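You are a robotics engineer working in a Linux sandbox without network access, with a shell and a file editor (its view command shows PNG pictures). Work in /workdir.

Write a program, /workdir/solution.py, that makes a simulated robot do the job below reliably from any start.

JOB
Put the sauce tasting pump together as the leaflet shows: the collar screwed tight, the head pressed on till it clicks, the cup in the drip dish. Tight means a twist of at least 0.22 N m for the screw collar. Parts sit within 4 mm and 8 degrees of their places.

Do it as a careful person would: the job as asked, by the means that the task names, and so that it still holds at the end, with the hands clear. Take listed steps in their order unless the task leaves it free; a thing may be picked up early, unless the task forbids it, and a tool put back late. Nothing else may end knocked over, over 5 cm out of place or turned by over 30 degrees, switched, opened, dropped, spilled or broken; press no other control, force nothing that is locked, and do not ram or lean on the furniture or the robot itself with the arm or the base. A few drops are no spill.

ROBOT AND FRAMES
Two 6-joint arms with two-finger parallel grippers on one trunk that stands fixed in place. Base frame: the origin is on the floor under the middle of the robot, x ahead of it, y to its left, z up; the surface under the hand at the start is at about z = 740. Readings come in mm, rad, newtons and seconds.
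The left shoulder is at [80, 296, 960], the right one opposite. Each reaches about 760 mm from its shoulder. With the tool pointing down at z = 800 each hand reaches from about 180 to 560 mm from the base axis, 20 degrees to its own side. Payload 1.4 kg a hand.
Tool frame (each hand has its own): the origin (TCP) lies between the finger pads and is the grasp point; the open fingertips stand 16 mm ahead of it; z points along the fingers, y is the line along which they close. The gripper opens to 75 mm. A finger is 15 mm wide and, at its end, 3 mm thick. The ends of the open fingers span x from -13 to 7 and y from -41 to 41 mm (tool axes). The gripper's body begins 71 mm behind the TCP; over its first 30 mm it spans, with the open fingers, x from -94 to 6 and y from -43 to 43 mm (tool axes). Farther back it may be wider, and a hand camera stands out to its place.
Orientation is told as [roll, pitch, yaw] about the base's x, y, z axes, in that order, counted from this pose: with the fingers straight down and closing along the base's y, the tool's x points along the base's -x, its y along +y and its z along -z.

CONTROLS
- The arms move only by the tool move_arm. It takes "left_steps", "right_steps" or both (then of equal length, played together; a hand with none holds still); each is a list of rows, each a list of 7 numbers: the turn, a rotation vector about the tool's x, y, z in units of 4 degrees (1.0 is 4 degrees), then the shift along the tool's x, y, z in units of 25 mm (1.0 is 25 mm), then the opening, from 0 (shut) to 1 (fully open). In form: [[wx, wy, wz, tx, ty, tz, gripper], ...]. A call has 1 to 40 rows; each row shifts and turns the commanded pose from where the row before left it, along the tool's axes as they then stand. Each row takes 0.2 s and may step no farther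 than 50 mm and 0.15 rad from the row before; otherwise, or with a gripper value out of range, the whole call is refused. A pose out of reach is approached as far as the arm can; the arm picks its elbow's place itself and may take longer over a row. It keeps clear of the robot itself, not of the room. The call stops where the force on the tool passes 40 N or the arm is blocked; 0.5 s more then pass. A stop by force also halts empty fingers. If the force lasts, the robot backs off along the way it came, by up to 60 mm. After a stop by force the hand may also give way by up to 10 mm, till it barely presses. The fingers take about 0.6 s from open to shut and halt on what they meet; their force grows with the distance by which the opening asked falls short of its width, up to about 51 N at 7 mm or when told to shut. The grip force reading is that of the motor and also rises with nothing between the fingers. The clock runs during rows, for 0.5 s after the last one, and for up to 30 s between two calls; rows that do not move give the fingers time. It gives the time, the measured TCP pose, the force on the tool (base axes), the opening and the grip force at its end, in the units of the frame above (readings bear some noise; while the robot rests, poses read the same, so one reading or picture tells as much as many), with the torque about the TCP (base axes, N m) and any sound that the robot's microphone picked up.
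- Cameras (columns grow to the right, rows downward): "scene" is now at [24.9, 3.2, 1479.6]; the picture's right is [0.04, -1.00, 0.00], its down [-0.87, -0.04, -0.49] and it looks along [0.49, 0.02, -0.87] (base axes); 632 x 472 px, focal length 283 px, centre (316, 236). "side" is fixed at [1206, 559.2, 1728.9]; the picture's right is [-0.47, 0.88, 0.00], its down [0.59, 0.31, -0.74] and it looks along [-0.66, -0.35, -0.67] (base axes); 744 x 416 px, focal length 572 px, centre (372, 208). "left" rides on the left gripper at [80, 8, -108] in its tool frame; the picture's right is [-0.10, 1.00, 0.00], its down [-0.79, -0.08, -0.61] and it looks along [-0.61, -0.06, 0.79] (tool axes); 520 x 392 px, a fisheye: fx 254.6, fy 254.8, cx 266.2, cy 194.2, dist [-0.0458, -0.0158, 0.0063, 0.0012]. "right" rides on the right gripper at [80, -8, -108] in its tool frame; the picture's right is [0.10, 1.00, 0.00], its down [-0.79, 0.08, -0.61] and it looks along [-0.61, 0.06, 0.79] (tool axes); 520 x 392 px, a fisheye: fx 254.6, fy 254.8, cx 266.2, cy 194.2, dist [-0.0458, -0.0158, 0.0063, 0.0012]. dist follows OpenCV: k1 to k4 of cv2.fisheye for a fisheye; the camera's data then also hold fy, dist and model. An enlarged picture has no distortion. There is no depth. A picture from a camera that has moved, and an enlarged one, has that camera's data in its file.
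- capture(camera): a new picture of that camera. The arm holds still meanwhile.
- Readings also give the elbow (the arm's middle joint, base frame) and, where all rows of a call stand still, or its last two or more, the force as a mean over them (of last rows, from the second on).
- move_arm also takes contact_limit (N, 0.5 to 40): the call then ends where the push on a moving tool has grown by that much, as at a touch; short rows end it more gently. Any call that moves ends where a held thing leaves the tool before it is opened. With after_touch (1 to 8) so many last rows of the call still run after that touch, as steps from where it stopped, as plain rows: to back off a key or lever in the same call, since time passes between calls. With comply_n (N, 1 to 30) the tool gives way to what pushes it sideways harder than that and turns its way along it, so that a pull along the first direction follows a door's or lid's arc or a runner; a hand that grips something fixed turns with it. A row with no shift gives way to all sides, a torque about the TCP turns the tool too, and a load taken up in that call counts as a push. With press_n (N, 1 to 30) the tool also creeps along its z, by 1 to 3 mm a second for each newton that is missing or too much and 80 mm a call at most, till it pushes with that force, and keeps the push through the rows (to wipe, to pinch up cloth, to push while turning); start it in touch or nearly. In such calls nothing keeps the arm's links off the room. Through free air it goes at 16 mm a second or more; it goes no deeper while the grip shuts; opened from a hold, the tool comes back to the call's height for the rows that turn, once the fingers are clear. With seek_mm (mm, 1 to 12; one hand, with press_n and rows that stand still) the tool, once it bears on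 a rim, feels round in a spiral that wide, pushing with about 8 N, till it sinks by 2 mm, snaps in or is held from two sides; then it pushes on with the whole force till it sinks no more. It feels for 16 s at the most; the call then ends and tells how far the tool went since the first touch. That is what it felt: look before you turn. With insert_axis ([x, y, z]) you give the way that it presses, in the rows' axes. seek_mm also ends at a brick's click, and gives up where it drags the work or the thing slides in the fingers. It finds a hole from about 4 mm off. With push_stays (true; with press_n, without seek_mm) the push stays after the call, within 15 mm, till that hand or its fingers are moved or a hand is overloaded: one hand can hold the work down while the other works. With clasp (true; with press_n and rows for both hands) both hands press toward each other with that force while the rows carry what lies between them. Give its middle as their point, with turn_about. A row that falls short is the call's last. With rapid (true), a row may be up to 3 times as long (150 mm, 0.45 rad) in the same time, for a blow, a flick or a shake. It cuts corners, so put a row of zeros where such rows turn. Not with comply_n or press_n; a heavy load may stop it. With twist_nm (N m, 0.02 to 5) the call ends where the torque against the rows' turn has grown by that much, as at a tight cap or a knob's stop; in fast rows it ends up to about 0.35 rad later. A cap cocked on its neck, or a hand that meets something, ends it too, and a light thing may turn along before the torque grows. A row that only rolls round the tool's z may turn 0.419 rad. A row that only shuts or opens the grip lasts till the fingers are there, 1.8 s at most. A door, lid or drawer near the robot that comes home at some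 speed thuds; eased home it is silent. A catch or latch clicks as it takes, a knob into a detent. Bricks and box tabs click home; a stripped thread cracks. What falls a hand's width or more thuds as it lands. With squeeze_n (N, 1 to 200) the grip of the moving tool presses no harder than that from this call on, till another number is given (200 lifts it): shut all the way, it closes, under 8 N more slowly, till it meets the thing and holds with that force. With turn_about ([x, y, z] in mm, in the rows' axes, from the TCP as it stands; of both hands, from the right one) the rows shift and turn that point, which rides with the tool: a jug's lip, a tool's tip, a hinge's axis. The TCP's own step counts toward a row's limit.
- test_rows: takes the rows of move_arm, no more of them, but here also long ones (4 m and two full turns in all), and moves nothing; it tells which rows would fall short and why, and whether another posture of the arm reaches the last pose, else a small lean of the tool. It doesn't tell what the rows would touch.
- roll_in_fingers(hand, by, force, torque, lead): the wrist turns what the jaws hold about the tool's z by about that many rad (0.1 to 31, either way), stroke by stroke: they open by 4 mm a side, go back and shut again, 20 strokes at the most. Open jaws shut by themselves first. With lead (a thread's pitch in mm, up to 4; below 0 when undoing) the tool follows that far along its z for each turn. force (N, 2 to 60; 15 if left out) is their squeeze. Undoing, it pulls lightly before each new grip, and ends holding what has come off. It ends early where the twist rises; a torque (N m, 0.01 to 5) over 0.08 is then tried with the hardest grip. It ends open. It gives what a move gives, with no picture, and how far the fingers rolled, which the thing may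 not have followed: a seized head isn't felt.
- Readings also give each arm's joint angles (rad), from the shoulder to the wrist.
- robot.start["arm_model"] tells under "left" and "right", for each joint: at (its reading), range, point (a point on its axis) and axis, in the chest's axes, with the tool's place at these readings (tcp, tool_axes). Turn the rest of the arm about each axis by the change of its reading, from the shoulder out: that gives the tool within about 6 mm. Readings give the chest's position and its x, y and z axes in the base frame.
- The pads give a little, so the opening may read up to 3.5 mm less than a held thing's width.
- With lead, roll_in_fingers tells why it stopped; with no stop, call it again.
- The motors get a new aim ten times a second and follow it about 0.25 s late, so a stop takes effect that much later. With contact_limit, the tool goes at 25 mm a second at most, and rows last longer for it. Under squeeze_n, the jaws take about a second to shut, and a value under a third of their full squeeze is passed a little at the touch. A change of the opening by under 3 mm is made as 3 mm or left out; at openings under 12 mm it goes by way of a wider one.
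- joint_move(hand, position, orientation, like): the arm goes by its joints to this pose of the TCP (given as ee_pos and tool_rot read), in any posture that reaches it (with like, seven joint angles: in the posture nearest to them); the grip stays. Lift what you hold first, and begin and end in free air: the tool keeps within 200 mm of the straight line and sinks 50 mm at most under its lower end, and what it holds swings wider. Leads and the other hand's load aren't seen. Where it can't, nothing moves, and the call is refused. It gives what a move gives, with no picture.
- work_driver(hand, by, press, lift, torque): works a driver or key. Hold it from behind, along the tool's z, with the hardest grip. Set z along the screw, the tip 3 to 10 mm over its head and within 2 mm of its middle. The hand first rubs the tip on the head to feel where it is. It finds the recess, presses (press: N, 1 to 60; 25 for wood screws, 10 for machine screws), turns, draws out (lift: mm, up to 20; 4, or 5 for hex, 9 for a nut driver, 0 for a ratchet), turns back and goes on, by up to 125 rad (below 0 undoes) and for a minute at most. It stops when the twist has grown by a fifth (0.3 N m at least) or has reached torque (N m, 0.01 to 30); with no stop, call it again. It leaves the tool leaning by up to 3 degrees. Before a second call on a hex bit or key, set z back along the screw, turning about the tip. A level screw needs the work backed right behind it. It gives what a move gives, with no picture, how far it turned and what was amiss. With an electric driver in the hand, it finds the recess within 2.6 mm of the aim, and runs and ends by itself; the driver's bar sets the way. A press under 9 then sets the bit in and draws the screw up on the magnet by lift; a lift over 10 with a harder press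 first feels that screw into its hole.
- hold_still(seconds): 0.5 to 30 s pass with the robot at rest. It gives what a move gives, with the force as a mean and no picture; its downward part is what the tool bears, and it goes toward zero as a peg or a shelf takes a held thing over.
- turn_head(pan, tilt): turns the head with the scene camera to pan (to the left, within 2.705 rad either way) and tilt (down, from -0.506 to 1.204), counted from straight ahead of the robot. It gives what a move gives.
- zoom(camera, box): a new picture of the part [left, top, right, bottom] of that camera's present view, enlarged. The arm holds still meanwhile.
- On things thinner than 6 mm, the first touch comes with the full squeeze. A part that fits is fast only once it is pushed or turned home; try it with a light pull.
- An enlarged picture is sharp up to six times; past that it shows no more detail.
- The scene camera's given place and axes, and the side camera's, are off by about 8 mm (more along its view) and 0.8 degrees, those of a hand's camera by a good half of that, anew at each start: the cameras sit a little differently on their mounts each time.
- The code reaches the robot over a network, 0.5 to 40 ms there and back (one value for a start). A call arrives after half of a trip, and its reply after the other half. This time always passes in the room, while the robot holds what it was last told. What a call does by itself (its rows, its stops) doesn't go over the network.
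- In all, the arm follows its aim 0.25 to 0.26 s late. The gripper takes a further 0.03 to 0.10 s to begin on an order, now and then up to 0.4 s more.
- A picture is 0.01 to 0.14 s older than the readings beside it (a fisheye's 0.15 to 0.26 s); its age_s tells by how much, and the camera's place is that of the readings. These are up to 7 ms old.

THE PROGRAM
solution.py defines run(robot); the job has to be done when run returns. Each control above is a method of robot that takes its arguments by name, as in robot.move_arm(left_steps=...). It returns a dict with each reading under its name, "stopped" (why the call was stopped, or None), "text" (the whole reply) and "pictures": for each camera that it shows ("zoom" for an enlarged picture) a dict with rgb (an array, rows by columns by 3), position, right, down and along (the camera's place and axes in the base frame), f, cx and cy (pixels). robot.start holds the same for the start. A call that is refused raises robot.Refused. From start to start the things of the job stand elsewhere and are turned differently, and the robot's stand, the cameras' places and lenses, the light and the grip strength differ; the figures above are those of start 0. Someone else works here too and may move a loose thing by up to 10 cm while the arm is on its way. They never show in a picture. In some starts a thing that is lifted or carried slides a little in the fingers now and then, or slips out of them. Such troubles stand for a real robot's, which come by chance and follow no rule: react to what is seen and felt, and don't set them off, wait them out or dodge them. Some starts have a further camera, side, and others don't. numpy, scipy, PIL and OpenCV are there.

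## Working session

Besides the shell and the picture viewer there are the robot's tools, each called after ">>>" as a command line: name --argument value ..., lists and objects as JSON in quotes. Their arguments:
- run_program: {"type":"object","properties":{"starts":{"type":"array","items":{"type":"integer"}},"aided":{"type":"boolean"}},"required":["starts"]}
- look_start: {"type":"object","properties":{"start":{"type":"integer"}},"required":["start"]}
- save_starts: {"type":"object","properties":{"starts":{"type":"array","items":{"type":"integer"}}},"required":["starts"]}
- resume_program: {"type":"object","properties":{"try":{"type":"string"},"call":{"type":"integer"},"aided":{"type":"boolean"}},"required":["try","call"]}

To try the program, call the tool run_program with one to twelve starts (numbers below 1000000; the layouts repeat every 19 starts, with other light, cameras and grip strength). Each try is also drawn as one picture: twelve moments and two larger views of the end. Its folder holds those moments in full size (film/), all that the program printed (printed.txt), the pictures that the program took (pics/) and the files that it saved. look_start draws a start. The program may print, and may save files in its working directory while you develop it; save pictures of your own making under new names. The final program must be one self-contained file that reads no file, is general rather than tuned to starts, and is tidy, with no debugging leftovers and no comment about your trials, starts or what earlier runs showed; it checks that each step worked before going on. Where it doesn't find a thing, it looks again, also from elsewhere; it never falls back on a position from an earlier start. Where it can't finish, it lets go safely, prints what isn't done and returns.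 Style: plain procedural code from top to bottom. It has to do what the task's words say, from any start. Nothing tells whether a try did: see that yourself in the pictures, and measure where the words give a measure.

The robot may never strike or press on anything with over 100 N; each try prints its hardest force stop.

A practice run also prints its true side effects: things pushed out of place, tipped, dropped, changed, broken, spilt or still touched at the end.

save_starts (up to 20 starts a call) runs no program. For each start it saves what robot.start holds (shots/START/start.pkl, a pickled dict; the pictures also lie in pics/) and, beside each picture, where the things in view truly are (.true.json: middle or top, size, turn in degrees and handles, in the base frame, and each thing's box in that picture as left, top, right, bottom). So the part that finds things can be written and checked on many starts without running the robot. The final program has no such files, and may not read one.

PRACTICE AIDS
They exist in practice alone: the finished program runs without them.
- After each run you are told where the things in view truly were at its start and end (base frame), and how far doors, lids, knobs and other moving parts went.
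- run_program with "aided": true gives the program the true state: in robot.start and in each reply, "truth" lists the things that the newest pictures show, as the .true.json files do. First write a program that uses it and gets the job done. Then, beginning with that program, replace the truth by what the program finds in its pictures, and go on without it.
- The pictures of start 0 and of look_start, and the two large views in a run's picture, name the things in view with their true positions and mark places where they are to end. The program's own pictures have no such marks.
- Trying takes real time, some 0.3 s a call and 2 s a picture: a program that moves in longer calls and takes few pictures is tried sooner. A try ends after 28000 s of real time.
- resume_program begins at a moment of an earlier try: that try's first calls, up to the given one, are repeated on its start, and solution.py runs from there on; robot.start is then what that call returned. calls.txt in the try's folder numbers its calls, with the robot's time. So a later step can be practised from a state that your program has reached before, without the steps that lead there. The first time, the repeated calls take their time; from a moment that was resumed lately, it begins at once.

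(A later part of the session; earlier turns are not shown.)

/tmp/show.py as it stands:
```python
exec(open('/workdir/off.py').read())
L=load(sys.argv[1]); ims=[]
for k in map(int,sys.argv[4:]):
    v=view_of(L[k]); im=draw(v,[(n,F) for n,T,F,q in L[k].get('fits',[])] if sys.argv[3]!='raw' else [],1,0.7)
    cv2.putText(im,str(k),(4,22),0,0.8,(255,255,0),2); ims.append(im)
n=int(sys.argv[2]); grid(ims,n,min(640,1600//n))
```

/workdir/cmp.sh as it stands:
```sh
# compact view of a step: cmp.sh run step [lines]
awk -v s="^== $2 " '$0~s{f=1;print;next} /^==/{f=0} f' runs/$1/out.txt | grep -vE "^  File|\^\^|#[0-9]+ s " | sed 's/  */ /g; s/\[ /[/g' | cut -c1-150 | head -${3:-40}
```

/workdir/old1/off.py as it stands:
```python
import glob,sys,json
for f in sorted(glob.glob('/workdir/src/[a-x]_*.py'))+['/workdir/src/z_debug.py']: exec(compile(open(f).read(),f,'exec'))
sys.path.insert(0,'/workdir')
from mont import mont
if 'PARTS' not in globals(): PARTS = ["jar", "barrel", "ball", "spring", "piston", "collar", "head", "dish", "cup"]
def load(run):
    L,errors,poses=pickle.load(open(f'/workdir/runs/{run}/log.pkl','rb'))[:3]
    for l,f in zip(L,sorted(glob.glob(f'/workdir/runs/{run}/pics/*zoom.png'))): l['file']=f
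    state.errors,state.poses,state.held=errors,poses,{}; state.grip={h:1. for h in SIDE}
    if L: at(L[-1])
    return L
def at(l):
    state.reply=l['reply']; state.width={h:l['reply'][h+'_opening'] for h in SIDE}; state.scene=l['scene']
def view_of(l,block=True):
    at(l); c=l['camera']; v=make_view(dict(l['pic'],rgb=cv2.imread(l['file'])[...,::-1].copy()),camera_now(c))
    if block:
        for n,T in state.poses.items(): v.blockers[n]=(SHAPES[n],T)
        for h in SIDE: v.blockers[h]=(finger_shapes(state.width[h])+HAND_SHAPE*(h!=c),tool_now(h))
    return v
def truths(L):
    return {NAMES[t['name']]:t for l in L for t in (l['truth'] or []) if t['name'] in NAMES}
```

>>> run_program --starts '[170,171,172,173,174,175,176,177]' --aided true

```text
start 170: the program ran to its end; ended at 2343 s after 2036 calls; force stops 0; side effects: none; picture: runs/049_start170/film.png
truly, at the start (base frame, mm): square pump jar middle [407.0, -136.0, 792.0], turned 163.0 degrees; pump barrel middle [342.0, 504.0, 753.0], turned 46.0 degrees; valve ball middle [474.0, 386.0, 746.0], turned 180.0 degrees; pump spring middle [326.0, 186.0, 758.0], turned -97.0 degrees; pump piston middle [406.0, 271.0, 781.0], turned -44.0 degrees; drip dish middle [597.0, -138.0, 748.0], turned -172.0 degrees; tasting cup middle [282.0, -71.0, 758.0], turned -96.0 degrees; screw collar middle [469.0, -249.0, 754.0], turned -18.0 degrees; pump head middle [249.0, 81.0, 756.0], turned 40.0 degrees; drying board middle [384.0, 342.0, 767.0], turned -87.0 degrees; pump stand middle [408.0, 50.0, 760.0], turned -90.0 degrees; pump leaflet middle [599.0, 189.0, 873.0], turned -90.0 degrees
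truly, at the end (base frame, mm): square pump jar middle [440.0, 50.0, 802.0], turned -1.0 degrees; pump barrel middle [440.0, 50.0, 813.0], turned -139.0 degrees; pump spring middle [440.0, 49.0, 832.0], turned 58.0 degrees; pump piston middle [440.0, 50.0, 883.0], turned -119.0 degrees; drip dish middle [368.0, 51.0, 758.0], turned -90.0 degrees; tasting cup middle [369.0, 52.0, 772.0], turned 84.0 degrees; screw collar middle [440.0, 50.0, 858.0], turned 145.0 degrees; pump head middle [411.0, 50.0, 920.0], turned -90.0 degrees; drying board middle [384.0, 342.0, 767.0], turned -87.0 degrees; pump leaflet middle [599.0, 189.0, 873.0], turned -90.0 degrees
    drop jar [456. -86. 885.] 1.0 call 117
      -> ([332.0, -82.0, 768.0], 90)
    121 TROUBLE dropped
    drop barrel [440. 409. 852.] 0.5 call 294
      -> ([413.0, 488.0, 753.0], 82)
    298 TROUBLE dropped
    573 TROUBLE the spring is not where it was
    drop spring [434.  65. 942.] 1.0 call 617
      -> ([426.0, 106.0, 768.0], 0)
    621 TROUBLE dropped
    drop piston [446. 251. 949.] 1.0 call 786
      -> ([470.0, 310.0, 754.0], 103)
    790 TROUBLE dropped
    drop collar [ 465.  -46. 1022.] 1.0 call 1007
      -> ([492.0, -65.0, 754.0], 180)
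    1011 TROUBLE dropped
    drop head [254. 134. 893.] 0.9 call 1443
      -> ([358.0, 117.0, 759.0], 177)
    1447 TROUBLE dropped
calls 2036 pics 382 real 1795 cpu 381

start 171: the program ran to its end; ended at 1333 s after 1105 calls; force stops 0; side effects: none; picture: runs/049_start171/film.png
truly, at the start (base frame, mm): square pump jar middle [346.0, -279.0, 792.0], turned 164.0 degrees; pump barrel middle [432.0, 206.0, 761.0], turned 148.0 degrees; valve ball middle [296.0, 395.0, 746.0], turned 151.0 degrees; pump spring middle [536.0, 251.0, 758.0], turned 106.0 degrees; pump piston middle [346.0, 345.0, 781.0], turned -146.0 degrees; drip dish middle [320.0, 47.0, 748.0], turned 77.0 degrees; tasting cup middle [528.0, -211.0, 758.0], turned -43.0 degrees; screw collar middle [654.0, -68.0, 754.0], turned -55.0 degrees; pump head middle [322.0, 196.0, 762.0], turned -109.0 degrees; drying board middle [420.0, 295.0, 767.0], turned -90.0 degrees; pump stand middle [458.0, 50.0, 760.0], turned -90.0 degrees; pump leaflet middle [668.0, 262.0, 873.0], turned -91.0 degrees
truly, at the end (base frame, mm): square pump jar middle [490.0, 50.0, 802.0], turned 180.0 degrees; pump barrel middle [488.0, 49.0, 813.0], turned 48.0 degrees; valve ball middle [488.0, 49.0, 815.0], turned -178.0 degrees; pump spring middle [409.0, -207.0, 749.0], turned -8.0 degrees; pump piston middle [346.0, 345.0, 781.0], turned -146.0 degrees; drip dish middle [551.0, -312.0, 748.0], turned -31.0 degrees; tasting cup middle [448.0, -167.0, 758.0], turned -69.0 degrees; screw collar middle [654.0, -68.0, 754.0], turned -55.0 degrees; pump head middle [322.0, 196.0, 762.0], turned -109.0 degrees; drying board middle [420.0, 295.0, 767.0], turned -90.0 degrees;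 pump leaflet middle [668.0, 262.0, 873.0], turned -91.0 degrees
    drop jar [ 368. -268.  834.] 1.0 call 106
      -> ([335.0, -291.0, 792.0], 0)
    110 TROUBLE dropped
    269 TROUBLE the barrel lies badly in the fingers
    274 TROUBLE the barrel lies badly in the fingers
    drop spring [471.  52. 945.] 1.0 call 632
      -> ([354.0, 38.0, 749.0], 90)
    636 TROUBLE dropped
    731 TROUBLE the right hand met something
    760 TROUBLE the right hand met something
    766 TROUBLE the spring cannot be put down
    797 TROUBLE the right hand met something
    811 TROUBLE the right hand met something
    817 TROUBLE the spring cannot be put down
    840 TROUBLE the right hand met something
    869 TROUBLE the right hand met something
    875 TROUBLE the spring cannot be put down
    903 TROUBLE the right hand met something
    930 TROUBLE the right hand met something
    936 TROUBLE the spring cannot be put down
    959 TROUBLE the right hand met something
    991 TROUBLE the right hand met something
    997 TROUBLE the spring cannot be put down
    1027 TROUBLE the right hand met something
    1060 TROUBLE the right hand met something
    1066 TROUBLE the spring cannot be put down
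    1092 TROUBLE a place is out of the right arm's reach
Not done: the spring in the barrel (a place is out of the right arm's reach)
Not begun: the piston in the barrel; the barrel in the middle of the jar; the collar on the jar; the collar screwed tight; the head clicked on; the head upright; the dish in its frame; the cup in the dish; the spout over the cup; the cup in the middle of the dish
calls 1105 pics 202 real 1071 cpu 207

start 172: the program ran to its end; ended at 3305 s after 2025 calls; force stops 0; side effects: none; picture: runs/049_start172/film.png
truly, at the start (base frame, mm): square pump jar middle [462.0, -265.0, 792.0], turned 147.0 degrees; pump barrel middle [315.0, 197.0, 761.0], turned 48.0 degrees; valve ball middle [229.0, 81.0, 754.0], turned -109.0 degrees; pump spring middle [449.0, 135.0, 758.0], turned 19.0 degrees; pump piston middle [468.0, 27.0, 773.0], turned -121.0 degrees; drip dish middle [309.0, -334.0, 748.0], turned -25.0 degrees; tasting cup middle [542.0, -381.0, 758.0], turned 57.0 degrees; screw collar middle [570.0, -296.0, 754.0], turned 153.0 degrees; pump head middle [439.0, 338.0, 756.0], turned -174.0 degrees; drying board middle [311.0, 136.0, 767.0], turned -87.0 degrees
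truly, at the end (base frame, mm): square pump jar middle [440.0, -100.0, 802.0], turned 179.0 degrees; pump barrel middle [431.0, -77.0, 865.0], turned 48.0 degrees; valve ball middle [426.0, -71.0, 865.0], turned 85.0 degrees; pump spring middle [449.0, 135.0, 758.0], turned 19.0 degrees; pump piston middle [468.0, 27.0, 773.0], turned -121.0 degrees; drip dish middle [309.0, -334.0, 748.0], turned -25.0 degrees; tasting cup middle [542.0, -381.0, 758.0], turned 57.0 degrees; screw collar middle [570.0, -296.0, 754.0], turned 153.0 degrees; pump head middle [439.0, 338.0, 756.0], turned -174.0 degrees
    drop jar [ 475. -247.  848.] 1.0 call 112
      -> ([462.0, -267.0, 792.0], 0)
    116 TROUBLE dropped
    571 TROUBLE the ball does not sit right
    649 TROUBLE the ball is nowhere to be seen
    725 TROUBLE the ball is nowhere to be seen
    801 TROUBLE the ball is nowhere to be seen
    877 TROUBLE the ball is nowhere to be seen
    954 TROUBLE the ball is nowhere to be seen
    1031 TROUBLE the ball is nowhere to be seen
    1107 TROUBLE the ball is nowhere to be seen
    1183 TROUBLE the ball is nowhere to be seen
    1259 TROUBLE the ball is nowhere to be seen
    1336 TROUBLE the ball is nowhere to be seen
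    1413 TROUBLE the ball is nowhere to be seen
    1490 TROUBLE the ball is nowhere to be seen
    1566 TROUBLE the ball is nowhere to be seen
    1642 TROUBLE the ball is nowhere to be seen
    1718 TROUBLE the ball is nowhere to be seen
    1794 TROUBLE the ball is nowhere to be seen
    1871 TROUBLE the ball is nowhere to be seen
    1947 TROUBLE the ball is nowhere to be seen
    2023 TROUBLE the ball is nowhere to be seen
Not done: the ball in the barrel (the ball is nowhere to be seen)
Not begun: the spring in the barrel; the piston in the barrel; the barrel in the middle of the jar; the collar on the jar; the collar screwed tight; the head clicked on; the head upright; the dish in its frame; the cup in the dish; the spout over the cup; the cup in the middle of the dish
calls 2025 pics 617 real 1744 cpu 263

start 173: the program ran to its end; ended at 2395 s after 2161 calls; force stops 0; side effects: none; picture: runs/049_start173/film.png
truly, at the start (base frame, mm): square pump jar middle [520.0, -61.0, 792.0], turned -114.0 degrees; pump barrel middle [410.0, 337.0, 753.0], turned -166.0 degrees; valve ball middle [249.0, 118.0, 746.0], turned -176.0 degrees; pump spring middle [209.0, 487.0, 758.0], turned -11.0 degrees; pump piston middle [244.0, -49.0, 773.0], turned 104.0 degrees; drip dish middle [233.0, -149.0, 748.0], turned 48.0 degrees; tasting cup middle [458.0, -203.0, 758.0], turned 176.0 degrees; screw collar middle [218.0, -265.0, 754.0], turned 87.0 degrees; pump head middle [401.0, 166.0, 756.0], turned 92.0 degrees; pump stand middle [358.0, 50.0, 760.0], turned -90.0 degrees; drying board middle [250.0, 277.0, 767.0], turned -98.0 degrees; pump leaflet middle [564.0, 290.0, 873.0], turned -90.0 degrees
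truly, at the end (base frame, mm): square pump jar middle [391.0, 49.0, 802.0], turned -91.0 degrees; pump barrel middle [390.0, 49.0, 813.0], turned 127.0 degrees; valve ball middle [390.0, 49.0, 815.0], turned 23.0 degrees; pump spring middle [390.0, 50.0, 832.0], turned 15.0 degrees; pump piston middle [391.0, 49.0, 883.0], turned -152.0 degrees; drip dish middle [318.0, 50.0, 758.0], turned 90.0 degrees; tasting cup middle [319.0, 51.0, 772.0], turned -65.0 degrees; screw collar middle [391.0, 49.0, 858.0], turned 34.0 degrees; pump head middle [362.0, 50.0, 920.0], turned -91.0 degrees; pump leaflet middle [564.0, 290.0, 873.0], turned -90.0 degrees; drying board middle [250.0, 277.0, 767.0], turned -98.0 degrees
    88 TROUBLE the jar is not where it was
    drop barrel [ 452. -125.  878.] 0.2 call 293
      -> ([556.0, -48.0, 753.0], 82)
    297 TROUBLE dropped
    drop spring [298. 391. 874.] 1.0 call 654
      -> ([243.0, 448.0, 749.0], 90)
    658 TROUBLE dropped
    694 TROUBLE the spring is not where it was
    drop piston [397.  52. 932.] 1.0 call 938
      -> ([307.0, -39.0, 754.0], 83)
    942 TROUBLE dropped
    drop collar [ 347. -103.  911.] 1.0 call 1291
      -> ([390.0, -86.0, 754.0], 0)
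    1295 TROUBLE dropped
    drop head [456. 165. 884.] 1.0 call 1654
      -> ([456.0, 91.0, 756.0], 0)
    1658 TROUBLE dropped
    1762 TROUBLE the head is stuck short of its seat
calls 2161 pics 382 real 1689 cpu 306

start 174: the program ran to its end; ended at 2642 s after 2305 calls; force stops 0; side effects: none; picture: runs/049_start174/film.png
truly, at the start (base frame, mm): square pump jar middle [296.0, -77.0, 792.0], turned -36.0 degrees; pump barrel middle [411.0, 504.0, 753.0], turned -155.0 degrees; valve ball middle [226.0, 472.0, 746.0], turned 168.0 degrees; pump spring middle [314.0, 353.0, 766.0], turned -106.0 degrees; pump piston middle [311.0, 410.0, 781.0], turned 123.0 degrees; drip dish middle [272.0, -262.0, 748.0], turned 41.0 degrees; tasting cup middle [467.0, -91.0, 758.0], turned 171.0 degrees; screw collar middle [186.0, -115.0, 754.0], turned -21.0 degrees; pump head middle [407.0, 215.0, 756.0], turned -92.0 degrees; drying board middle [320.0, 345.0, 767.0], turned -90.0 degrees; pump stand middle [358.0, 100.0, 760.0], turned -90.0 degrees; pump leaflet middle [564.0, 340.0, 873.0], turned -90.0 degrees
truly, at the end (base frame, mm): square pump jar middle [390.0, 99.0, 802.0], turned 90.0 degrees; pump barrel middle [390.0, 99.0, 813.0], turned -55.0 degrees; valve ball middle [390.0, 99.0, 815.0], turned 123.0 degrees; pump spring middle [392.0, 100.0, 832.0], turned -157.0 degrees; pump piston middle [390.0, 99.0, 884.0], turned 39.0 degrees; drip dish middle [319.0, 100.0, 758.0], turned 90.0 degrees; tasting cup middle [321.0, 100.0, 772.0], turned -149.0 degrees; screw collar middle [390.0, 99.0, 858.0], turned 171.0 degrees; pump head middle [361.0, 99.0, 920.0], turned -90.0 degrees; drying board middle [320.0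, 345.0, 767.0], turned -90.0 degrees; pump leaflet middle [564.0, 340.0, 873.0], turned -90.0 degrees
    drop jar [439.  -3. 913.] 1.0 call 125
      -> ([486.0, 50.0, 768.0], 90)
    129 TROUBLE dropped
    drop barrel [493. 419. 932.] 0.2 call 395
      -> ([410.0, 454.0, 761.0], 91)
    399 TROUBLE dropped
    drop spring [401. 245. 926.] 1.0 call 703
      -> ([383.0, 280.0, 766.0], 0)
    707 TROUBLE dropped
    drop piston [385. 189. 991.] 1.0 call 903
      -> ([432.0, 214.0, 777.0], 90)
    907 TROUBLE dropped
    1202 TROUBLE the collar is not where it was
    drop collar [350. -28. 931.] 0.9 call 1256
      -> ([340.0, 42.0, 767.0], 7)
    1260 TROUBLE dropped
    drop head [ 366.  109. 1043.] 1.0 call 1659
      -> ([337.0, 202.0, 756.0], 158)
    1663 TROUBLE dropped
    1777 TROUBLE the head is not where it was
calls 2305 pics 416 real 1933 cpu 393

start 175: the program ran to its end; ended at 2948 s after 2519 calls; force stops 0; side effects: none; picture: runs/049_start175/film.png
truly, at the start (base frame, mm): square pump jar middle [392.0, -282.0, 792.0], turned -96.0 degrees; pump barrel middle [456.0, 363.0, 753.0], turned -52.0 degrees; valve ball middle [312.0, 212.0, 754.0], turned -180.0 degrees; pump spring middle [299.0, -50.0, 758.0], turned -125.0 degrees; pump piston middle [351.0, 282.0, 773.0], turned -75.0 degrees; drip dish middle [533.0, -527.0, 748.0], turned -105.0 degrees; tasting cup middle [392.0, -476.0, 758.0], turned 7.0 degrees; screw collar middle [304.0, -111.0, 754.0], turned -90.0 degrees; pump head middle [343.0, 96.0, 764.0], turned 63.0 degrees; drying board middle [385.0, 123.0, 767.0], turned -91.0 degrees; pump stand middle [458.0, -100.0, 760.0], turned -90.0 degrees; pump leaflet middle [662.0, 113.0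, 873.0], turned -91.0 degrees
truly, at the end (base frame, mm): square pump jar middle [489.0, -101.0, 802.0], turned -90.0 degrees; pump barrel middle [489.0, -100.0, 813.0], turned 119.0 degrees; valve ball middle [489.0, -100.0, 815.0], turned 128.0 degrees; pump spring middle [490.0, -100.0, 832.0], turned -88.0 degrees; pump piston middle [488.0, -101.0, 884.0], turned -159.0 degrees; drip dish middle [417.0, -99.0, 758.0], turned -90.0 degrees; tasting cup middle [415.0, -98.0, 772.0], turned 91.0 degrees; screw collar middle [489.0, -101.0, 858.0], turned 154.0 degrees; pump head middle [458.0, -102.0, 920.0], turned -89.0 degrees
    drop barrel [500.  11. 988.] 0.9 call 235
      -> ([368.0, -15.0, 756.0], 86)
    239 TROUBLE dropped
    drop spring [ 490. -107.  922.] 1.0 call 528
      -> ([481.0, -153.0, 768.0], 0)
    532 TROUBLE dropped
    585 TROUBLE the spring is not where it was
    613 TROUBLE the spring is not where it was
    642 TROUBLE the spring is not where it was
    787 TROUBLE the spring is stuck short of its seat
    871 TROUBLE the spring is stuck short of its seat
    923 TROUBLE the spring is not where it was
    drop piston [ 504.  -92. 1012.] 1.0 call 1077
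      -> ([495.0, 38.0, 748.0], 95)
    1081 TROUBLE dropped
    drop collar [ 325. -102.  853.] 1.0 call 1351
      -> ([307.0, -110.0, 754.0], 0)
    1355 TROUBLE dropped
    1712 TROUBLE the head is not where it was
    drop head [ 455. -105.  972.] 1.0 call 1759
      -> ([410.0, -205.0, 756.0], 180)
    1763 TROUBLE dropped
calls 2519 pics 479 real 2146 cpu 464

start 176: the program ran to its end; ended at 3329 s after 2010 calls; force stops 0; side effects: none; picture: runs/049_start176/film.png
truly, at the start (base frame, mm): square pump jar middle [504.0, -321.0, 792.0], turned -172.0 degrees; pump barrel middle [204.0, -10.0, 753.0], turned 5.0 degrees; valve ball middle [364.0, 215.0, 754.0], turned -62.0 degrees; pump spring middle [227.0, 211.0, 758.0], turned 143.0 degrees; pump piston middle [346.0, 344.0, 773.0], turned -109.0 degrees; drip dish middle [195.0, -384.0, 748.0], turned 134.0 degrees; tasting cup middle [467.0, -440.0, 758.0], turned 178.0 degrees; screw collar middle [268.0, -234.0, 754.0], turned 171.0 degrees; pump head middle [383.0, 92.0, 764.0], turned -67.0 degrees; pump stand middle [358.0, -100.0, 760.0], turned -90.0 degrees; drying board middle [356.0, 143.0, 767.0], turned -91.0 degrees; pump leaflet middle [567.0, 144.0, 873.0], turned -92.0 degrees
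truly, at the end (base frame, mm): square pump jar middle [390.0, -100.0, 802.0], turned 179.0 degrees; pump barrel middle [389.0, -101.0, 813.0], turned 156.0 degrees; pump spring middle [389.0, -100.0, 832.0], turned 152.0 degrees; pump piston middle [389.0, -100.0, 883.0], turned 138.0 degrees; drip dish middle [195.0, -384.0, 748.0], turned 134.0 degrees; tasting cup middle [467.0, -440.0, 758.0], turned 178.0 degrees; screw collar middle [390.0, -100.0, 858.0], turned 27.0 degrees; pump head middle [418.0, -26.0, 757.0], turned -97.0 degrees; drying board middle [356.0, 143.0, 767.0], turned -91.0 degrees
    drop barrel [ 381. -102.  970.] 1.0 call 241
      -> ([344.0, -190.0, 757.0], 87)
    245 TROUBLE dropped
    drop spring [ 376. -123.  972.] 1.0 call 587
      -> ([597.0, -506.0, 749.0], 90)
    591 TROUBLE dropped
    drop piston [375.  42. 965.] 1.0 call 757
      -> ([372.0, 15.0, 753.0], 105)
    761 TROUBLE dropped
    drop collar [ 348. -112. 1013.] 1.0 call 991
      -> ([325.0, -99.0, 767.0], 6)
    995 TROUBLE dropped
    drop head [411. -53. 981.] 1.0 call 1397
      -> ([418.0, -26.0, 757.0], 50)
    1401 TROUBLE dropped
    1439 TROUBLE the head is not where it was
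    1467 TROUBLE the head is not where it was
    1497 TROUBLE the head is not where it was
    1526 TROUBLE the head is not where it was
    1553 TROUBLE the head is not where it was
    1590 TROUBLE the head is not where it was
    1620 TROUBLE the head is not where it was
    1653 TROUBLE the head is not where it was
    1683 TROUBLE the head is not where it was
    1714 TROUBLE the head is not where it was
    1747 TROUBLE the head is not where it was
    1776 TROUBLE the head is not where it was
    1814 TROUBLE the head is not where it was
    1844 TROUBLE the head is not where it was
    1877 TROUBLE the head is not where it was
    1910 TROUBLE the head is not where it was
    1946 TROUBLE the head is not where it was
    1976 TROUBLE the head is not where it was
    2006 TROUBLE the head is not where it was
Not done: the head clicked on (the head is not where it was)
Not begun: the head upright; the dish in its frame; the cup in the dish; the spout over the cup; the cup in the middle of the dish
calls 2010 pics 438 real 2744 cpu 1163

start 177: the program ran to its end; ended at 2047 s after 1907 calls; force stops 0; side effects: none; picture: runs/049_start177/film.png
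truly, at the start (base frame, mm): square pump jar middle [512.0, -207.0, 792.0], turned -15.0 degrees; pump barrel middle [291.0, 120.0, 761.0], turned -95.0 degrees; valve ball middle [237.0, 65.0, 746.0], turned -50.0 degrees; pump spring middle [486.0, 113.0, 758.0], turned 91.0 degrees; pump piston middle [464.0, 58.0, 773.0], turned -92.0 degrees; drip dish middle [438.0, -391.0, 748.0], turned -38.0 degrees; tasting cup middle [408.0, -230.0, 758.0], turned 15.0 degrees; screw collar middle [305.0, -270.0, 754.0], turned 129.0 degrees; pump head middle [362.0, 299.0, 762.0], turned -139.0 degrees; pump stand middle [408.0, -50.0, 760.0], turned -90.0 degrees; drying board middle [370.0, 195.0, 767.0], turned -90.0 degrees; pump leaflet middle [613.0, 171.0, 873.0], turned -91.0 degrees
truly, at the end (base frame, mm): square pump jar middle [441.0, -50.0, 802.0], turned 0.0 degrees; pump barrel middle [441.0, -50.0, 813.0], turned 71.0 degrees; valve ball middle [441.0, -50.0, 815.0], turned -73.0 degrees; pump spring middle [441.0, -51.0, 832.0], turned 80.0 degrees; pump piston middle [440.0, -51.0, 883.0], turned 95.0 degrees; drip dish middle [369.0, -49.0, 758.0], turned -90.0 degrees; tasting cup middle [368.0, -50.0, 772.0], turned -108.0 degrees; screw collar middle [441.0, -50.0, 858.0], turned -169.0 degrees; pump head middle [412.0, -50.0, 920.0], turned -90.0 degrees; drying board middle [370.0, 195.0, 767.0], turned -90.0 degrees; pump leaflet middle [613.0, 171.0, 873.0], turned -91.0 degrees
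    drop piston [427. -31. 989.] 1.0 call 709
      -> ([342.0, 34.0, 748.0], 95)
    713 TROUBLE dropped
    745 TROUBLE no hand can get at the piston
    drop collar [437. -42. 962.] 1.0 call 967
      -> ([380.0, -47.0, 767.0], 170)
    971 TROUBLE dropped
    drop head [327. 240. 958.] 1.0 call 1481
      -> ([319.0, 265.0, 766.0], 4)
    1485 TROUBLE dropped
calls 1907 pics 343 real 1465 cpu 252
```

```bash
cd /workdir; sh cmp.sh 049_start172 3 90 | tail -42;  sh cmp.sh 049_start172 4 60
```

```text
 #89 r jar q0.63 sh0.83 s1 d[-0. -0.3 -0.7][0.5 -0. -0.7]
 #89 l barrel q0.74 sh0.96 s0 d[-0.1 -0. 0.8][-0.1 -0. -0.1]
 #89 r barrel q0.75 sh0.41 s6 d[-0.7 -0.8 0.2][3.6 -2.5 1.3]
 off [0.91 0.82 -1.18 -3.97 3.44 -1.64]
 #91 l stand q0.00 sh0.00 s0 d[0. 0. 0.][0. 0. 0.]
 #91 l stand q0.00 sh0.00 s0 d[0. 0. 0.][0. 0. 0.]
 #91 l jar q0.90 sh0.14 s0 d[0.1 0.2 0. ][-0.3 1. -0.9]
 #91 r stand q0.78 sh0.24 s1 d[0.2 0.2 -0.2][0.2 0.2 -0.1]
 #91 r jar q0.62 sh0.81 s1 d[-0. -0.3 -0.1][0.3 0. -0.1]
 #91 l barrel q0.75 sh0.96 s0 d[0.3 0.3 -0. ][-0.9 0.5 -0.1]
 #91 r barrel q0.73 sh0.44 s1 d[-0.3 -0.5 0.1][0.8 -0.3 -0.6]
 off [0.61 0.41 0.02 -0.19 3.02 -2.05]
 #93 l stand q0.00 sh0.00 s0 d[0. 0. 0.][0. 0. 0.]
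 #93 l stand q0.00 sh0.00 s0 d[0. 0. 0.][0. 0. 0.]
 #93 l jar q0.92 sh0.19 s0 d[-0. 0.3 0. ][0.1 0.6 -0.5]
 #93 r stand q0.78 sh0.25 s0 d[0.2 0.1 -0. ][0.2 0.1 -0.1]
 #93 r jar q0.62 sh0.81 s0 d[-0. -0.2 -0.1][0.1 -0.1 -0.1]
 #93 l barrel q0.74 sh0.95 s0 d[0.2 0.3 0. ][-0.5 0.4 -0. ]
 #93 r barrel q0.70 sh0.45 s1 d[-0.3 -0.5 0. ][0.6 -0.3 -0.2]
 off [0.14 0.18 -0.12 -0.21 0.98 -0.37]
 #95 l stand q0.00 sh0.00 s0 d[0. 0. 0.][0. 0. 0.]
 #95 l stand q0.00 sh0.00 s0 d[0. 0. 0.][0. 0. 0.]
 #95 l jar q0.93 sh0.19 s0 d[-0.1 0.2 0. ][0.3 0. 0. ]
 #95 r stand q0.77 sh0.25 s1 d[0.2 0.2 -0.1][-0.2 0.2 0. ]
 #95 r jar q0.62 sh0.81 s0 d[0. -0.2 -0.1][-0.1 -0. 0. ]
 #95 l barrel q0.75 sh0.95 s0 d[0.2 0.3 0. ][-0.4 0.3 0. ]
 #95 r barrel q0.69 sh0.45 s1 d[-0.3 -0.4 0. ][0.5 -0.3 -0. ]
 off [0.07 0.13 -0.16 -0.36 0.54 0.07]
 fit: lag [-0.83 2.35 -9.49]
 #97 l stand q0.57 sh0.24 s2 d[-0.1 0. 0.2][-0.2 -2.4 1.8]
 #97 l jar q0.53 sh0.66 s2 d[-0.2 0.1 -0.3][0.6 0.4 0.6]
 #97 r stand q0.69 sh0.55 s1 d[0.1 0.1 -0.1][0.6 0. 0.2]
 #97 r jar q0.41 sh0.67 s2 d[0.2 -0.2 0.2][-0.4 -0.5 -0.1]
 #97 l barrel q0.72 sh0.18 s3 d[-0.5 -0.8 -0.1][2. -1.2 -3. ]
 #97 r barrel q0.70 sh0.39 s0 d[-0.2 -0.4 -0.1][-0.6 0.3 -0. ]
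 fit: off [-0.86 -1.4 -0.23 3.64 -1.16 -0.6 ]
 #98 l jar q0.44 sh0.63 s0 d[-0.1 0. -0.2][-0.8 -0.3 0.3]
 #98 l barrel q0.84 sh0.66 s1 d[1. 1.4 -0. ][-2.5 1.3 1. ]
 #99 r jar q0.50 sh0.63 s1 d[0.1 0.1 0.1][-0.8 -0.6 -0.7]
 #99 r barrel q0.90 sh0.66 s0 d[-0.1 0. -0. ][-0.2 -0.6 0.3]
 in seat [-0.07 0.06 59.78 0.31 -0.78 -0.12]
 truth {'jar': ([440.0, -100.0, 802.0], 0, -180.0), 'barrel': ([440.0, -100.0, 813.0], 0, 42.0)}
== 4 the ball in the barrel at call 448 t 528
 plan left True 0.52 12 24.48
 #102 l board q0.83 sh0.29 s1 d[0.2 0.1 0.3][-1.9 -0.9 -0.5]
 #102 l head q0.82 sh1.00 s0 d[0.1 0. 0.1][-0.5 0.8 -0.1]
 #103 l ball q0.45 sh1.00 s0 d[-0. 0.1 0.1][-1.1 1. -0.1]
 #104 l ball q0.54 sh1.00 s0 d[-0.5 0.2 0.6][-0.2 0. -0. ]
 #105 l ball q0.55 sh1.00 s0 d[0.1 -0.4 -0. ][-0.5 0.2 0. ]
 take: missing 0.46 lag [-1.17 -0.28 -0.78]
 #106 l ball q0.55 sh1.00 s0 d[-0. -0.3 0.1][0.3 -0. -0. ]
 width 10.5 force 23.4
 grasp off [0.72 -0.11 -0.51 0.21 -2.92 0.01]
 #107 l ball q0.85 sh0.68 s0 d[0.8 -0.3 0. ][0.2 0.7 -0.5]
 goal cost 0.38
 #108 l ball q0.82 sh0.68 s0 d[-0.1 -0.1 0. ][-0.2 0.3 0.1]
 goal cost 0.39
 #110 l barrel q0.76 sh0.70 s2 d[-0.3 -0.2 -0. ][1.3 -2.7 3.4]
 #110 r barrel q0.81 sh0.66 s0 d[0.1 -0.1 -0. ][-0.3 -0.4 0.1]
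 #110 l ball q0.83 sh0.64 s0 d[0. 0. -0.][-0. 0. -0.1]
 #110 r ball q0.00 sh0.00 s0 d[0. 0. 0.][0. 0. 0.]
 off [-0.25 -0.29 -0.46 0.58 -1.92 -0.35]
 #112 l barrel q0.65 sh0.64 s0 d[-0.1 0. -0.1][-0.2 -1. 0.8]
 #112 r barrel q0.68 sh0.62 s0 d[0. -0.1 -0. ][0.1 -0.3 0.2]
 #112 l ball q0.78 sh0.67 s0 d[-0. -0. -0.][-0.1 0.1 0.3]
 #112 r ball q0.00 sh0.00 s0 d[0. 0. 0.][0. 0. 0.]
 off [-0.35 -0.06 -0.15 0.2 -1.68 4.13]
 #114 l barrel q0.68 sh0.62 s0 d[-0.1 0.1 0. ][0.3 -0.1 0.6]
 #114 r barrel q0.68 sh0.62 s0 d[0. -0. -0.][-0.1 -0.3 0.2]
 #114 l ball q0.87 sh0.70 s0 d[0. 0. -0.][0. -0.1 -0.1]
 #114 r ball q0.00 sh0.00 s0 d[0. 0. 0.][0. 0. 0.]
 off [-0.25 -0.24 0.23 1.19 -0.65 2.13]
 #116 l barrel q0.78 sh0.67 s0 d[-0. 0.1 0. ][0.5 0. 0.3]
 #116 r barrel q0.72 sh0.66 s0 d[0.1 -0.1 -0. ][-0.1 -0.3 0.1]
 #116 l ball q0.82 sh0.71 s0 d[-0. -0. 0.][0.3 -0.3 -0.2]
 #116 r ball q0.00 sh0.00 s0 d[0. 0. 0.][0. 0. 0.]
 off [0.05 -0.17 -0.08 0.26 0.11 -0.91]
 fit: lag [3.86 0.59 6.64]
 #118 l barrel q0.61 sh0.61 s0 d[0. 0.1 0. ][0.4 0.2 0.4]
 #118 r barrel q0.62 sh0.60 s0 d[0. -0.1 -0. ][-0.2 -0.4 -0. ]
 #118 l ball q0.78 sh0.71 s0 d[0.1 0. 0. ][-0.5 0.9 0.8]
 #118 r ball q0.00 sh0.00 s0 d[0. 0. 0.][0. 0. 0.]
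 fit: off [0.19 0.38 0.03 -0.88 1.26 -0.49]
 #119 l barrel q0.36 sh1.00 s1 d[-0.2 -0. -0. ][-1.3 -1.3 1.8]
 #119 l ball q0.03 sh1.00 s0 d[0. 0.1 -0. ][-0.7 0.4 -0.2]
 #120 r barrel q0.26 sh1.00 s1 d[-0.2 0.1 0.1][-4.3 -1.4 -0.5]
 #120 r ball q0.00 sh0.60 s0 d[0. -0. 0.][-0. 0. 0.]
 #121 l barrel q0.34 sh1.00 s1 d[-0.2 -0.2 -0. ][-0.9 -1.4 1.7]
 #121 l ball q0.07 sh1.00 s0 d[0. -0. 0.1][1.1 0.9 -0. ]
 #122 r barrel q0.26 sh1.00 s1 d[0.1 -0.1 0. ][-0.3 -0.8 1.2]
 #122 r ball q0.12 sh0.62 s7 d[-0.1 0.5 -0. ][-5.9 -3.5 -1.4]
 TROUBLE the ball does not sit right
 TROUBLE the ball is nowhere to be seen
 TROUBLE the ball is nowhere to be seen
 TROUBLE the ball is nowhere to be seen
 TROUBLE the ball is nowhere to be seen
 TROUBLE the ball is nowhere to be seen
 TROUBLE the ball is nowhere to be seen
 TROUBLE the ball is nowhere to be seen
 TROUBLE the ball is nowhere to be seen
 TROUBLE the ball is nowhere to be seen
 TROUBLE the ball is nowhere to be seen
```

View /workdir/runs/049_start172/film.png

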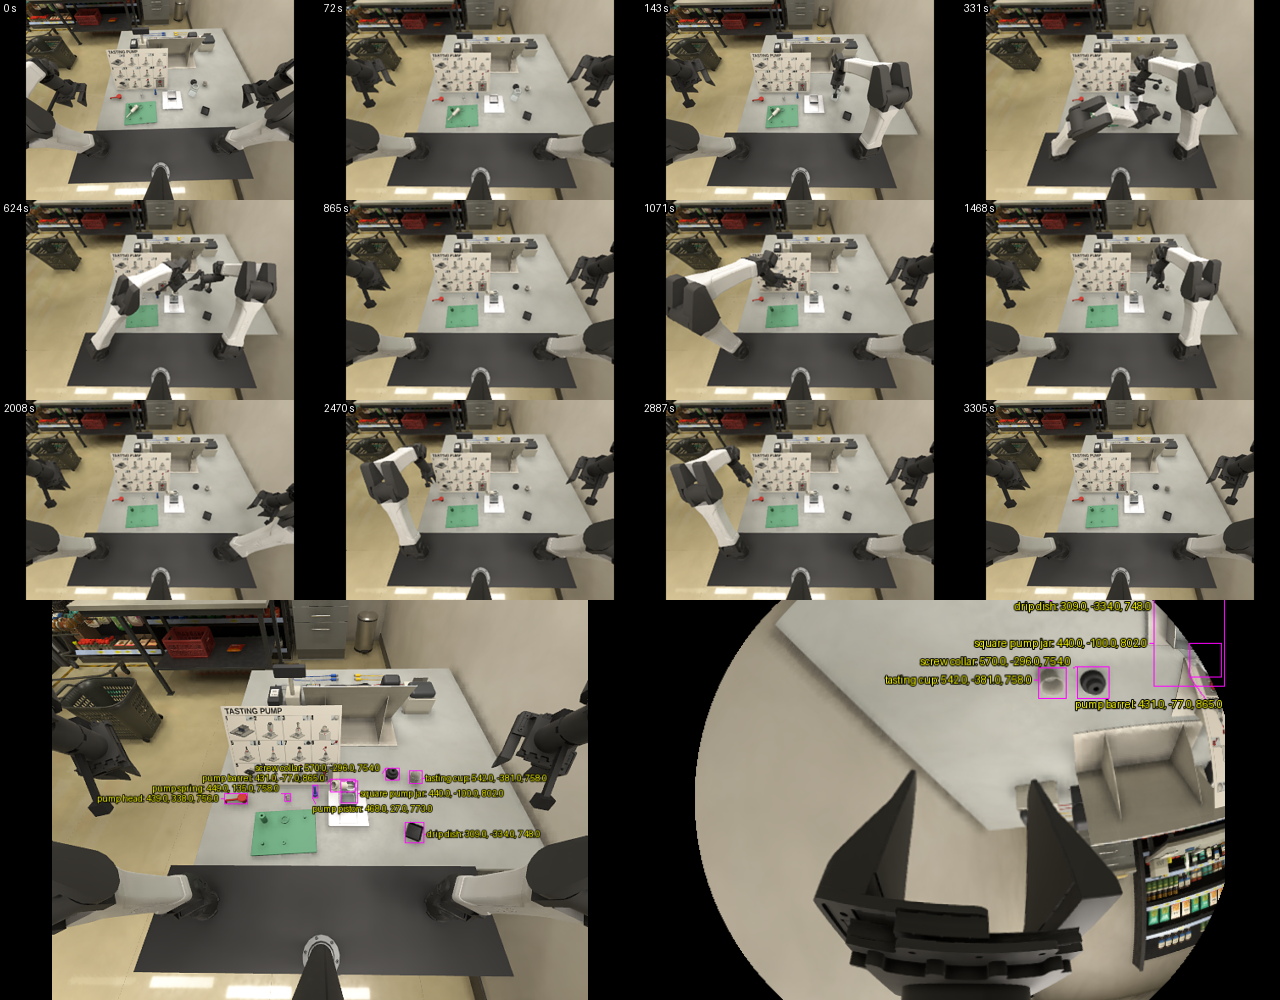

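```bash
cd /workdir; python /tmp/show.py 049_start172 3 fit 113 115 116 117 118 119 120 121 122; grep -n "" runs/049_start172/calls.txt | sed -n 520,572p | cut -c1-60 | tr '\n' ';'; grep '!!' runs/049_start172/out.txt
```

```text
520:520 600.9 s zoom;521:521 601.9 s hold_still;522:522 602.0 s zoom;523:523 603.0 s move_arm;524:524 603.7 s move_arm;525:525 604.5 s move_arm;526:526 605.2 s move_arm;527:527 605.9 s move_arm;528:528 606.7 s move_arm;529:529 607.4 s move_arm;530:530 608.1 s move_arm;531:531 608.9 s move_arm;532:532 609.6 s move_arm;533:533 610.7 s hold_still;534:534 610.7 s zoom;535:535 611.8 s hold_still;536:536 611.8 s zoom;537:537 612.9 s move_arm;538:538 613.6 s move_arm;539:539 614.4 s move_arm;540:540 615.1 s move_arm;541:541 616.0 s move_arm;542:542 616.8 s move_arm;543:543 617.5 s move_arm;544:544 618.2 s move_arm;545:545 619.0 s move_arm;546:546 619.7 s move_arm;547:547 620.5 s move_arm;548:548 621.6 s hold_still;549:549 621.6 s zoom;550:550 622.7 s hold_still;551:551 622.8 s zoom;552:552 623.8 s move_arm;553:553 630.6 s move_arm;554:554 632.8 s move_arm;555:555 636.2 s move_arm;556:556 637.8 s move_arm;557:557 641.9 s move_arm;558:558 643.0 s hold_still;559:559 643.0 s zoom;560:560 649.7 s move_arm;561:561 653.0 s move_arm;562:562 654.0 s hold_still;563:563 654.1 s zoom;564:564 657.6 s move_arm;565:565 662.0 s move_arm;566:566 663.1 s hold_still;567:567 663.1 s zoom;568:568 667.8 s move_arm;569:569 671.1 s move_arm;570:570 672.1 s hold_still;571:571 672.1 s zoom;572:572 673.2 s move_arm;
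```

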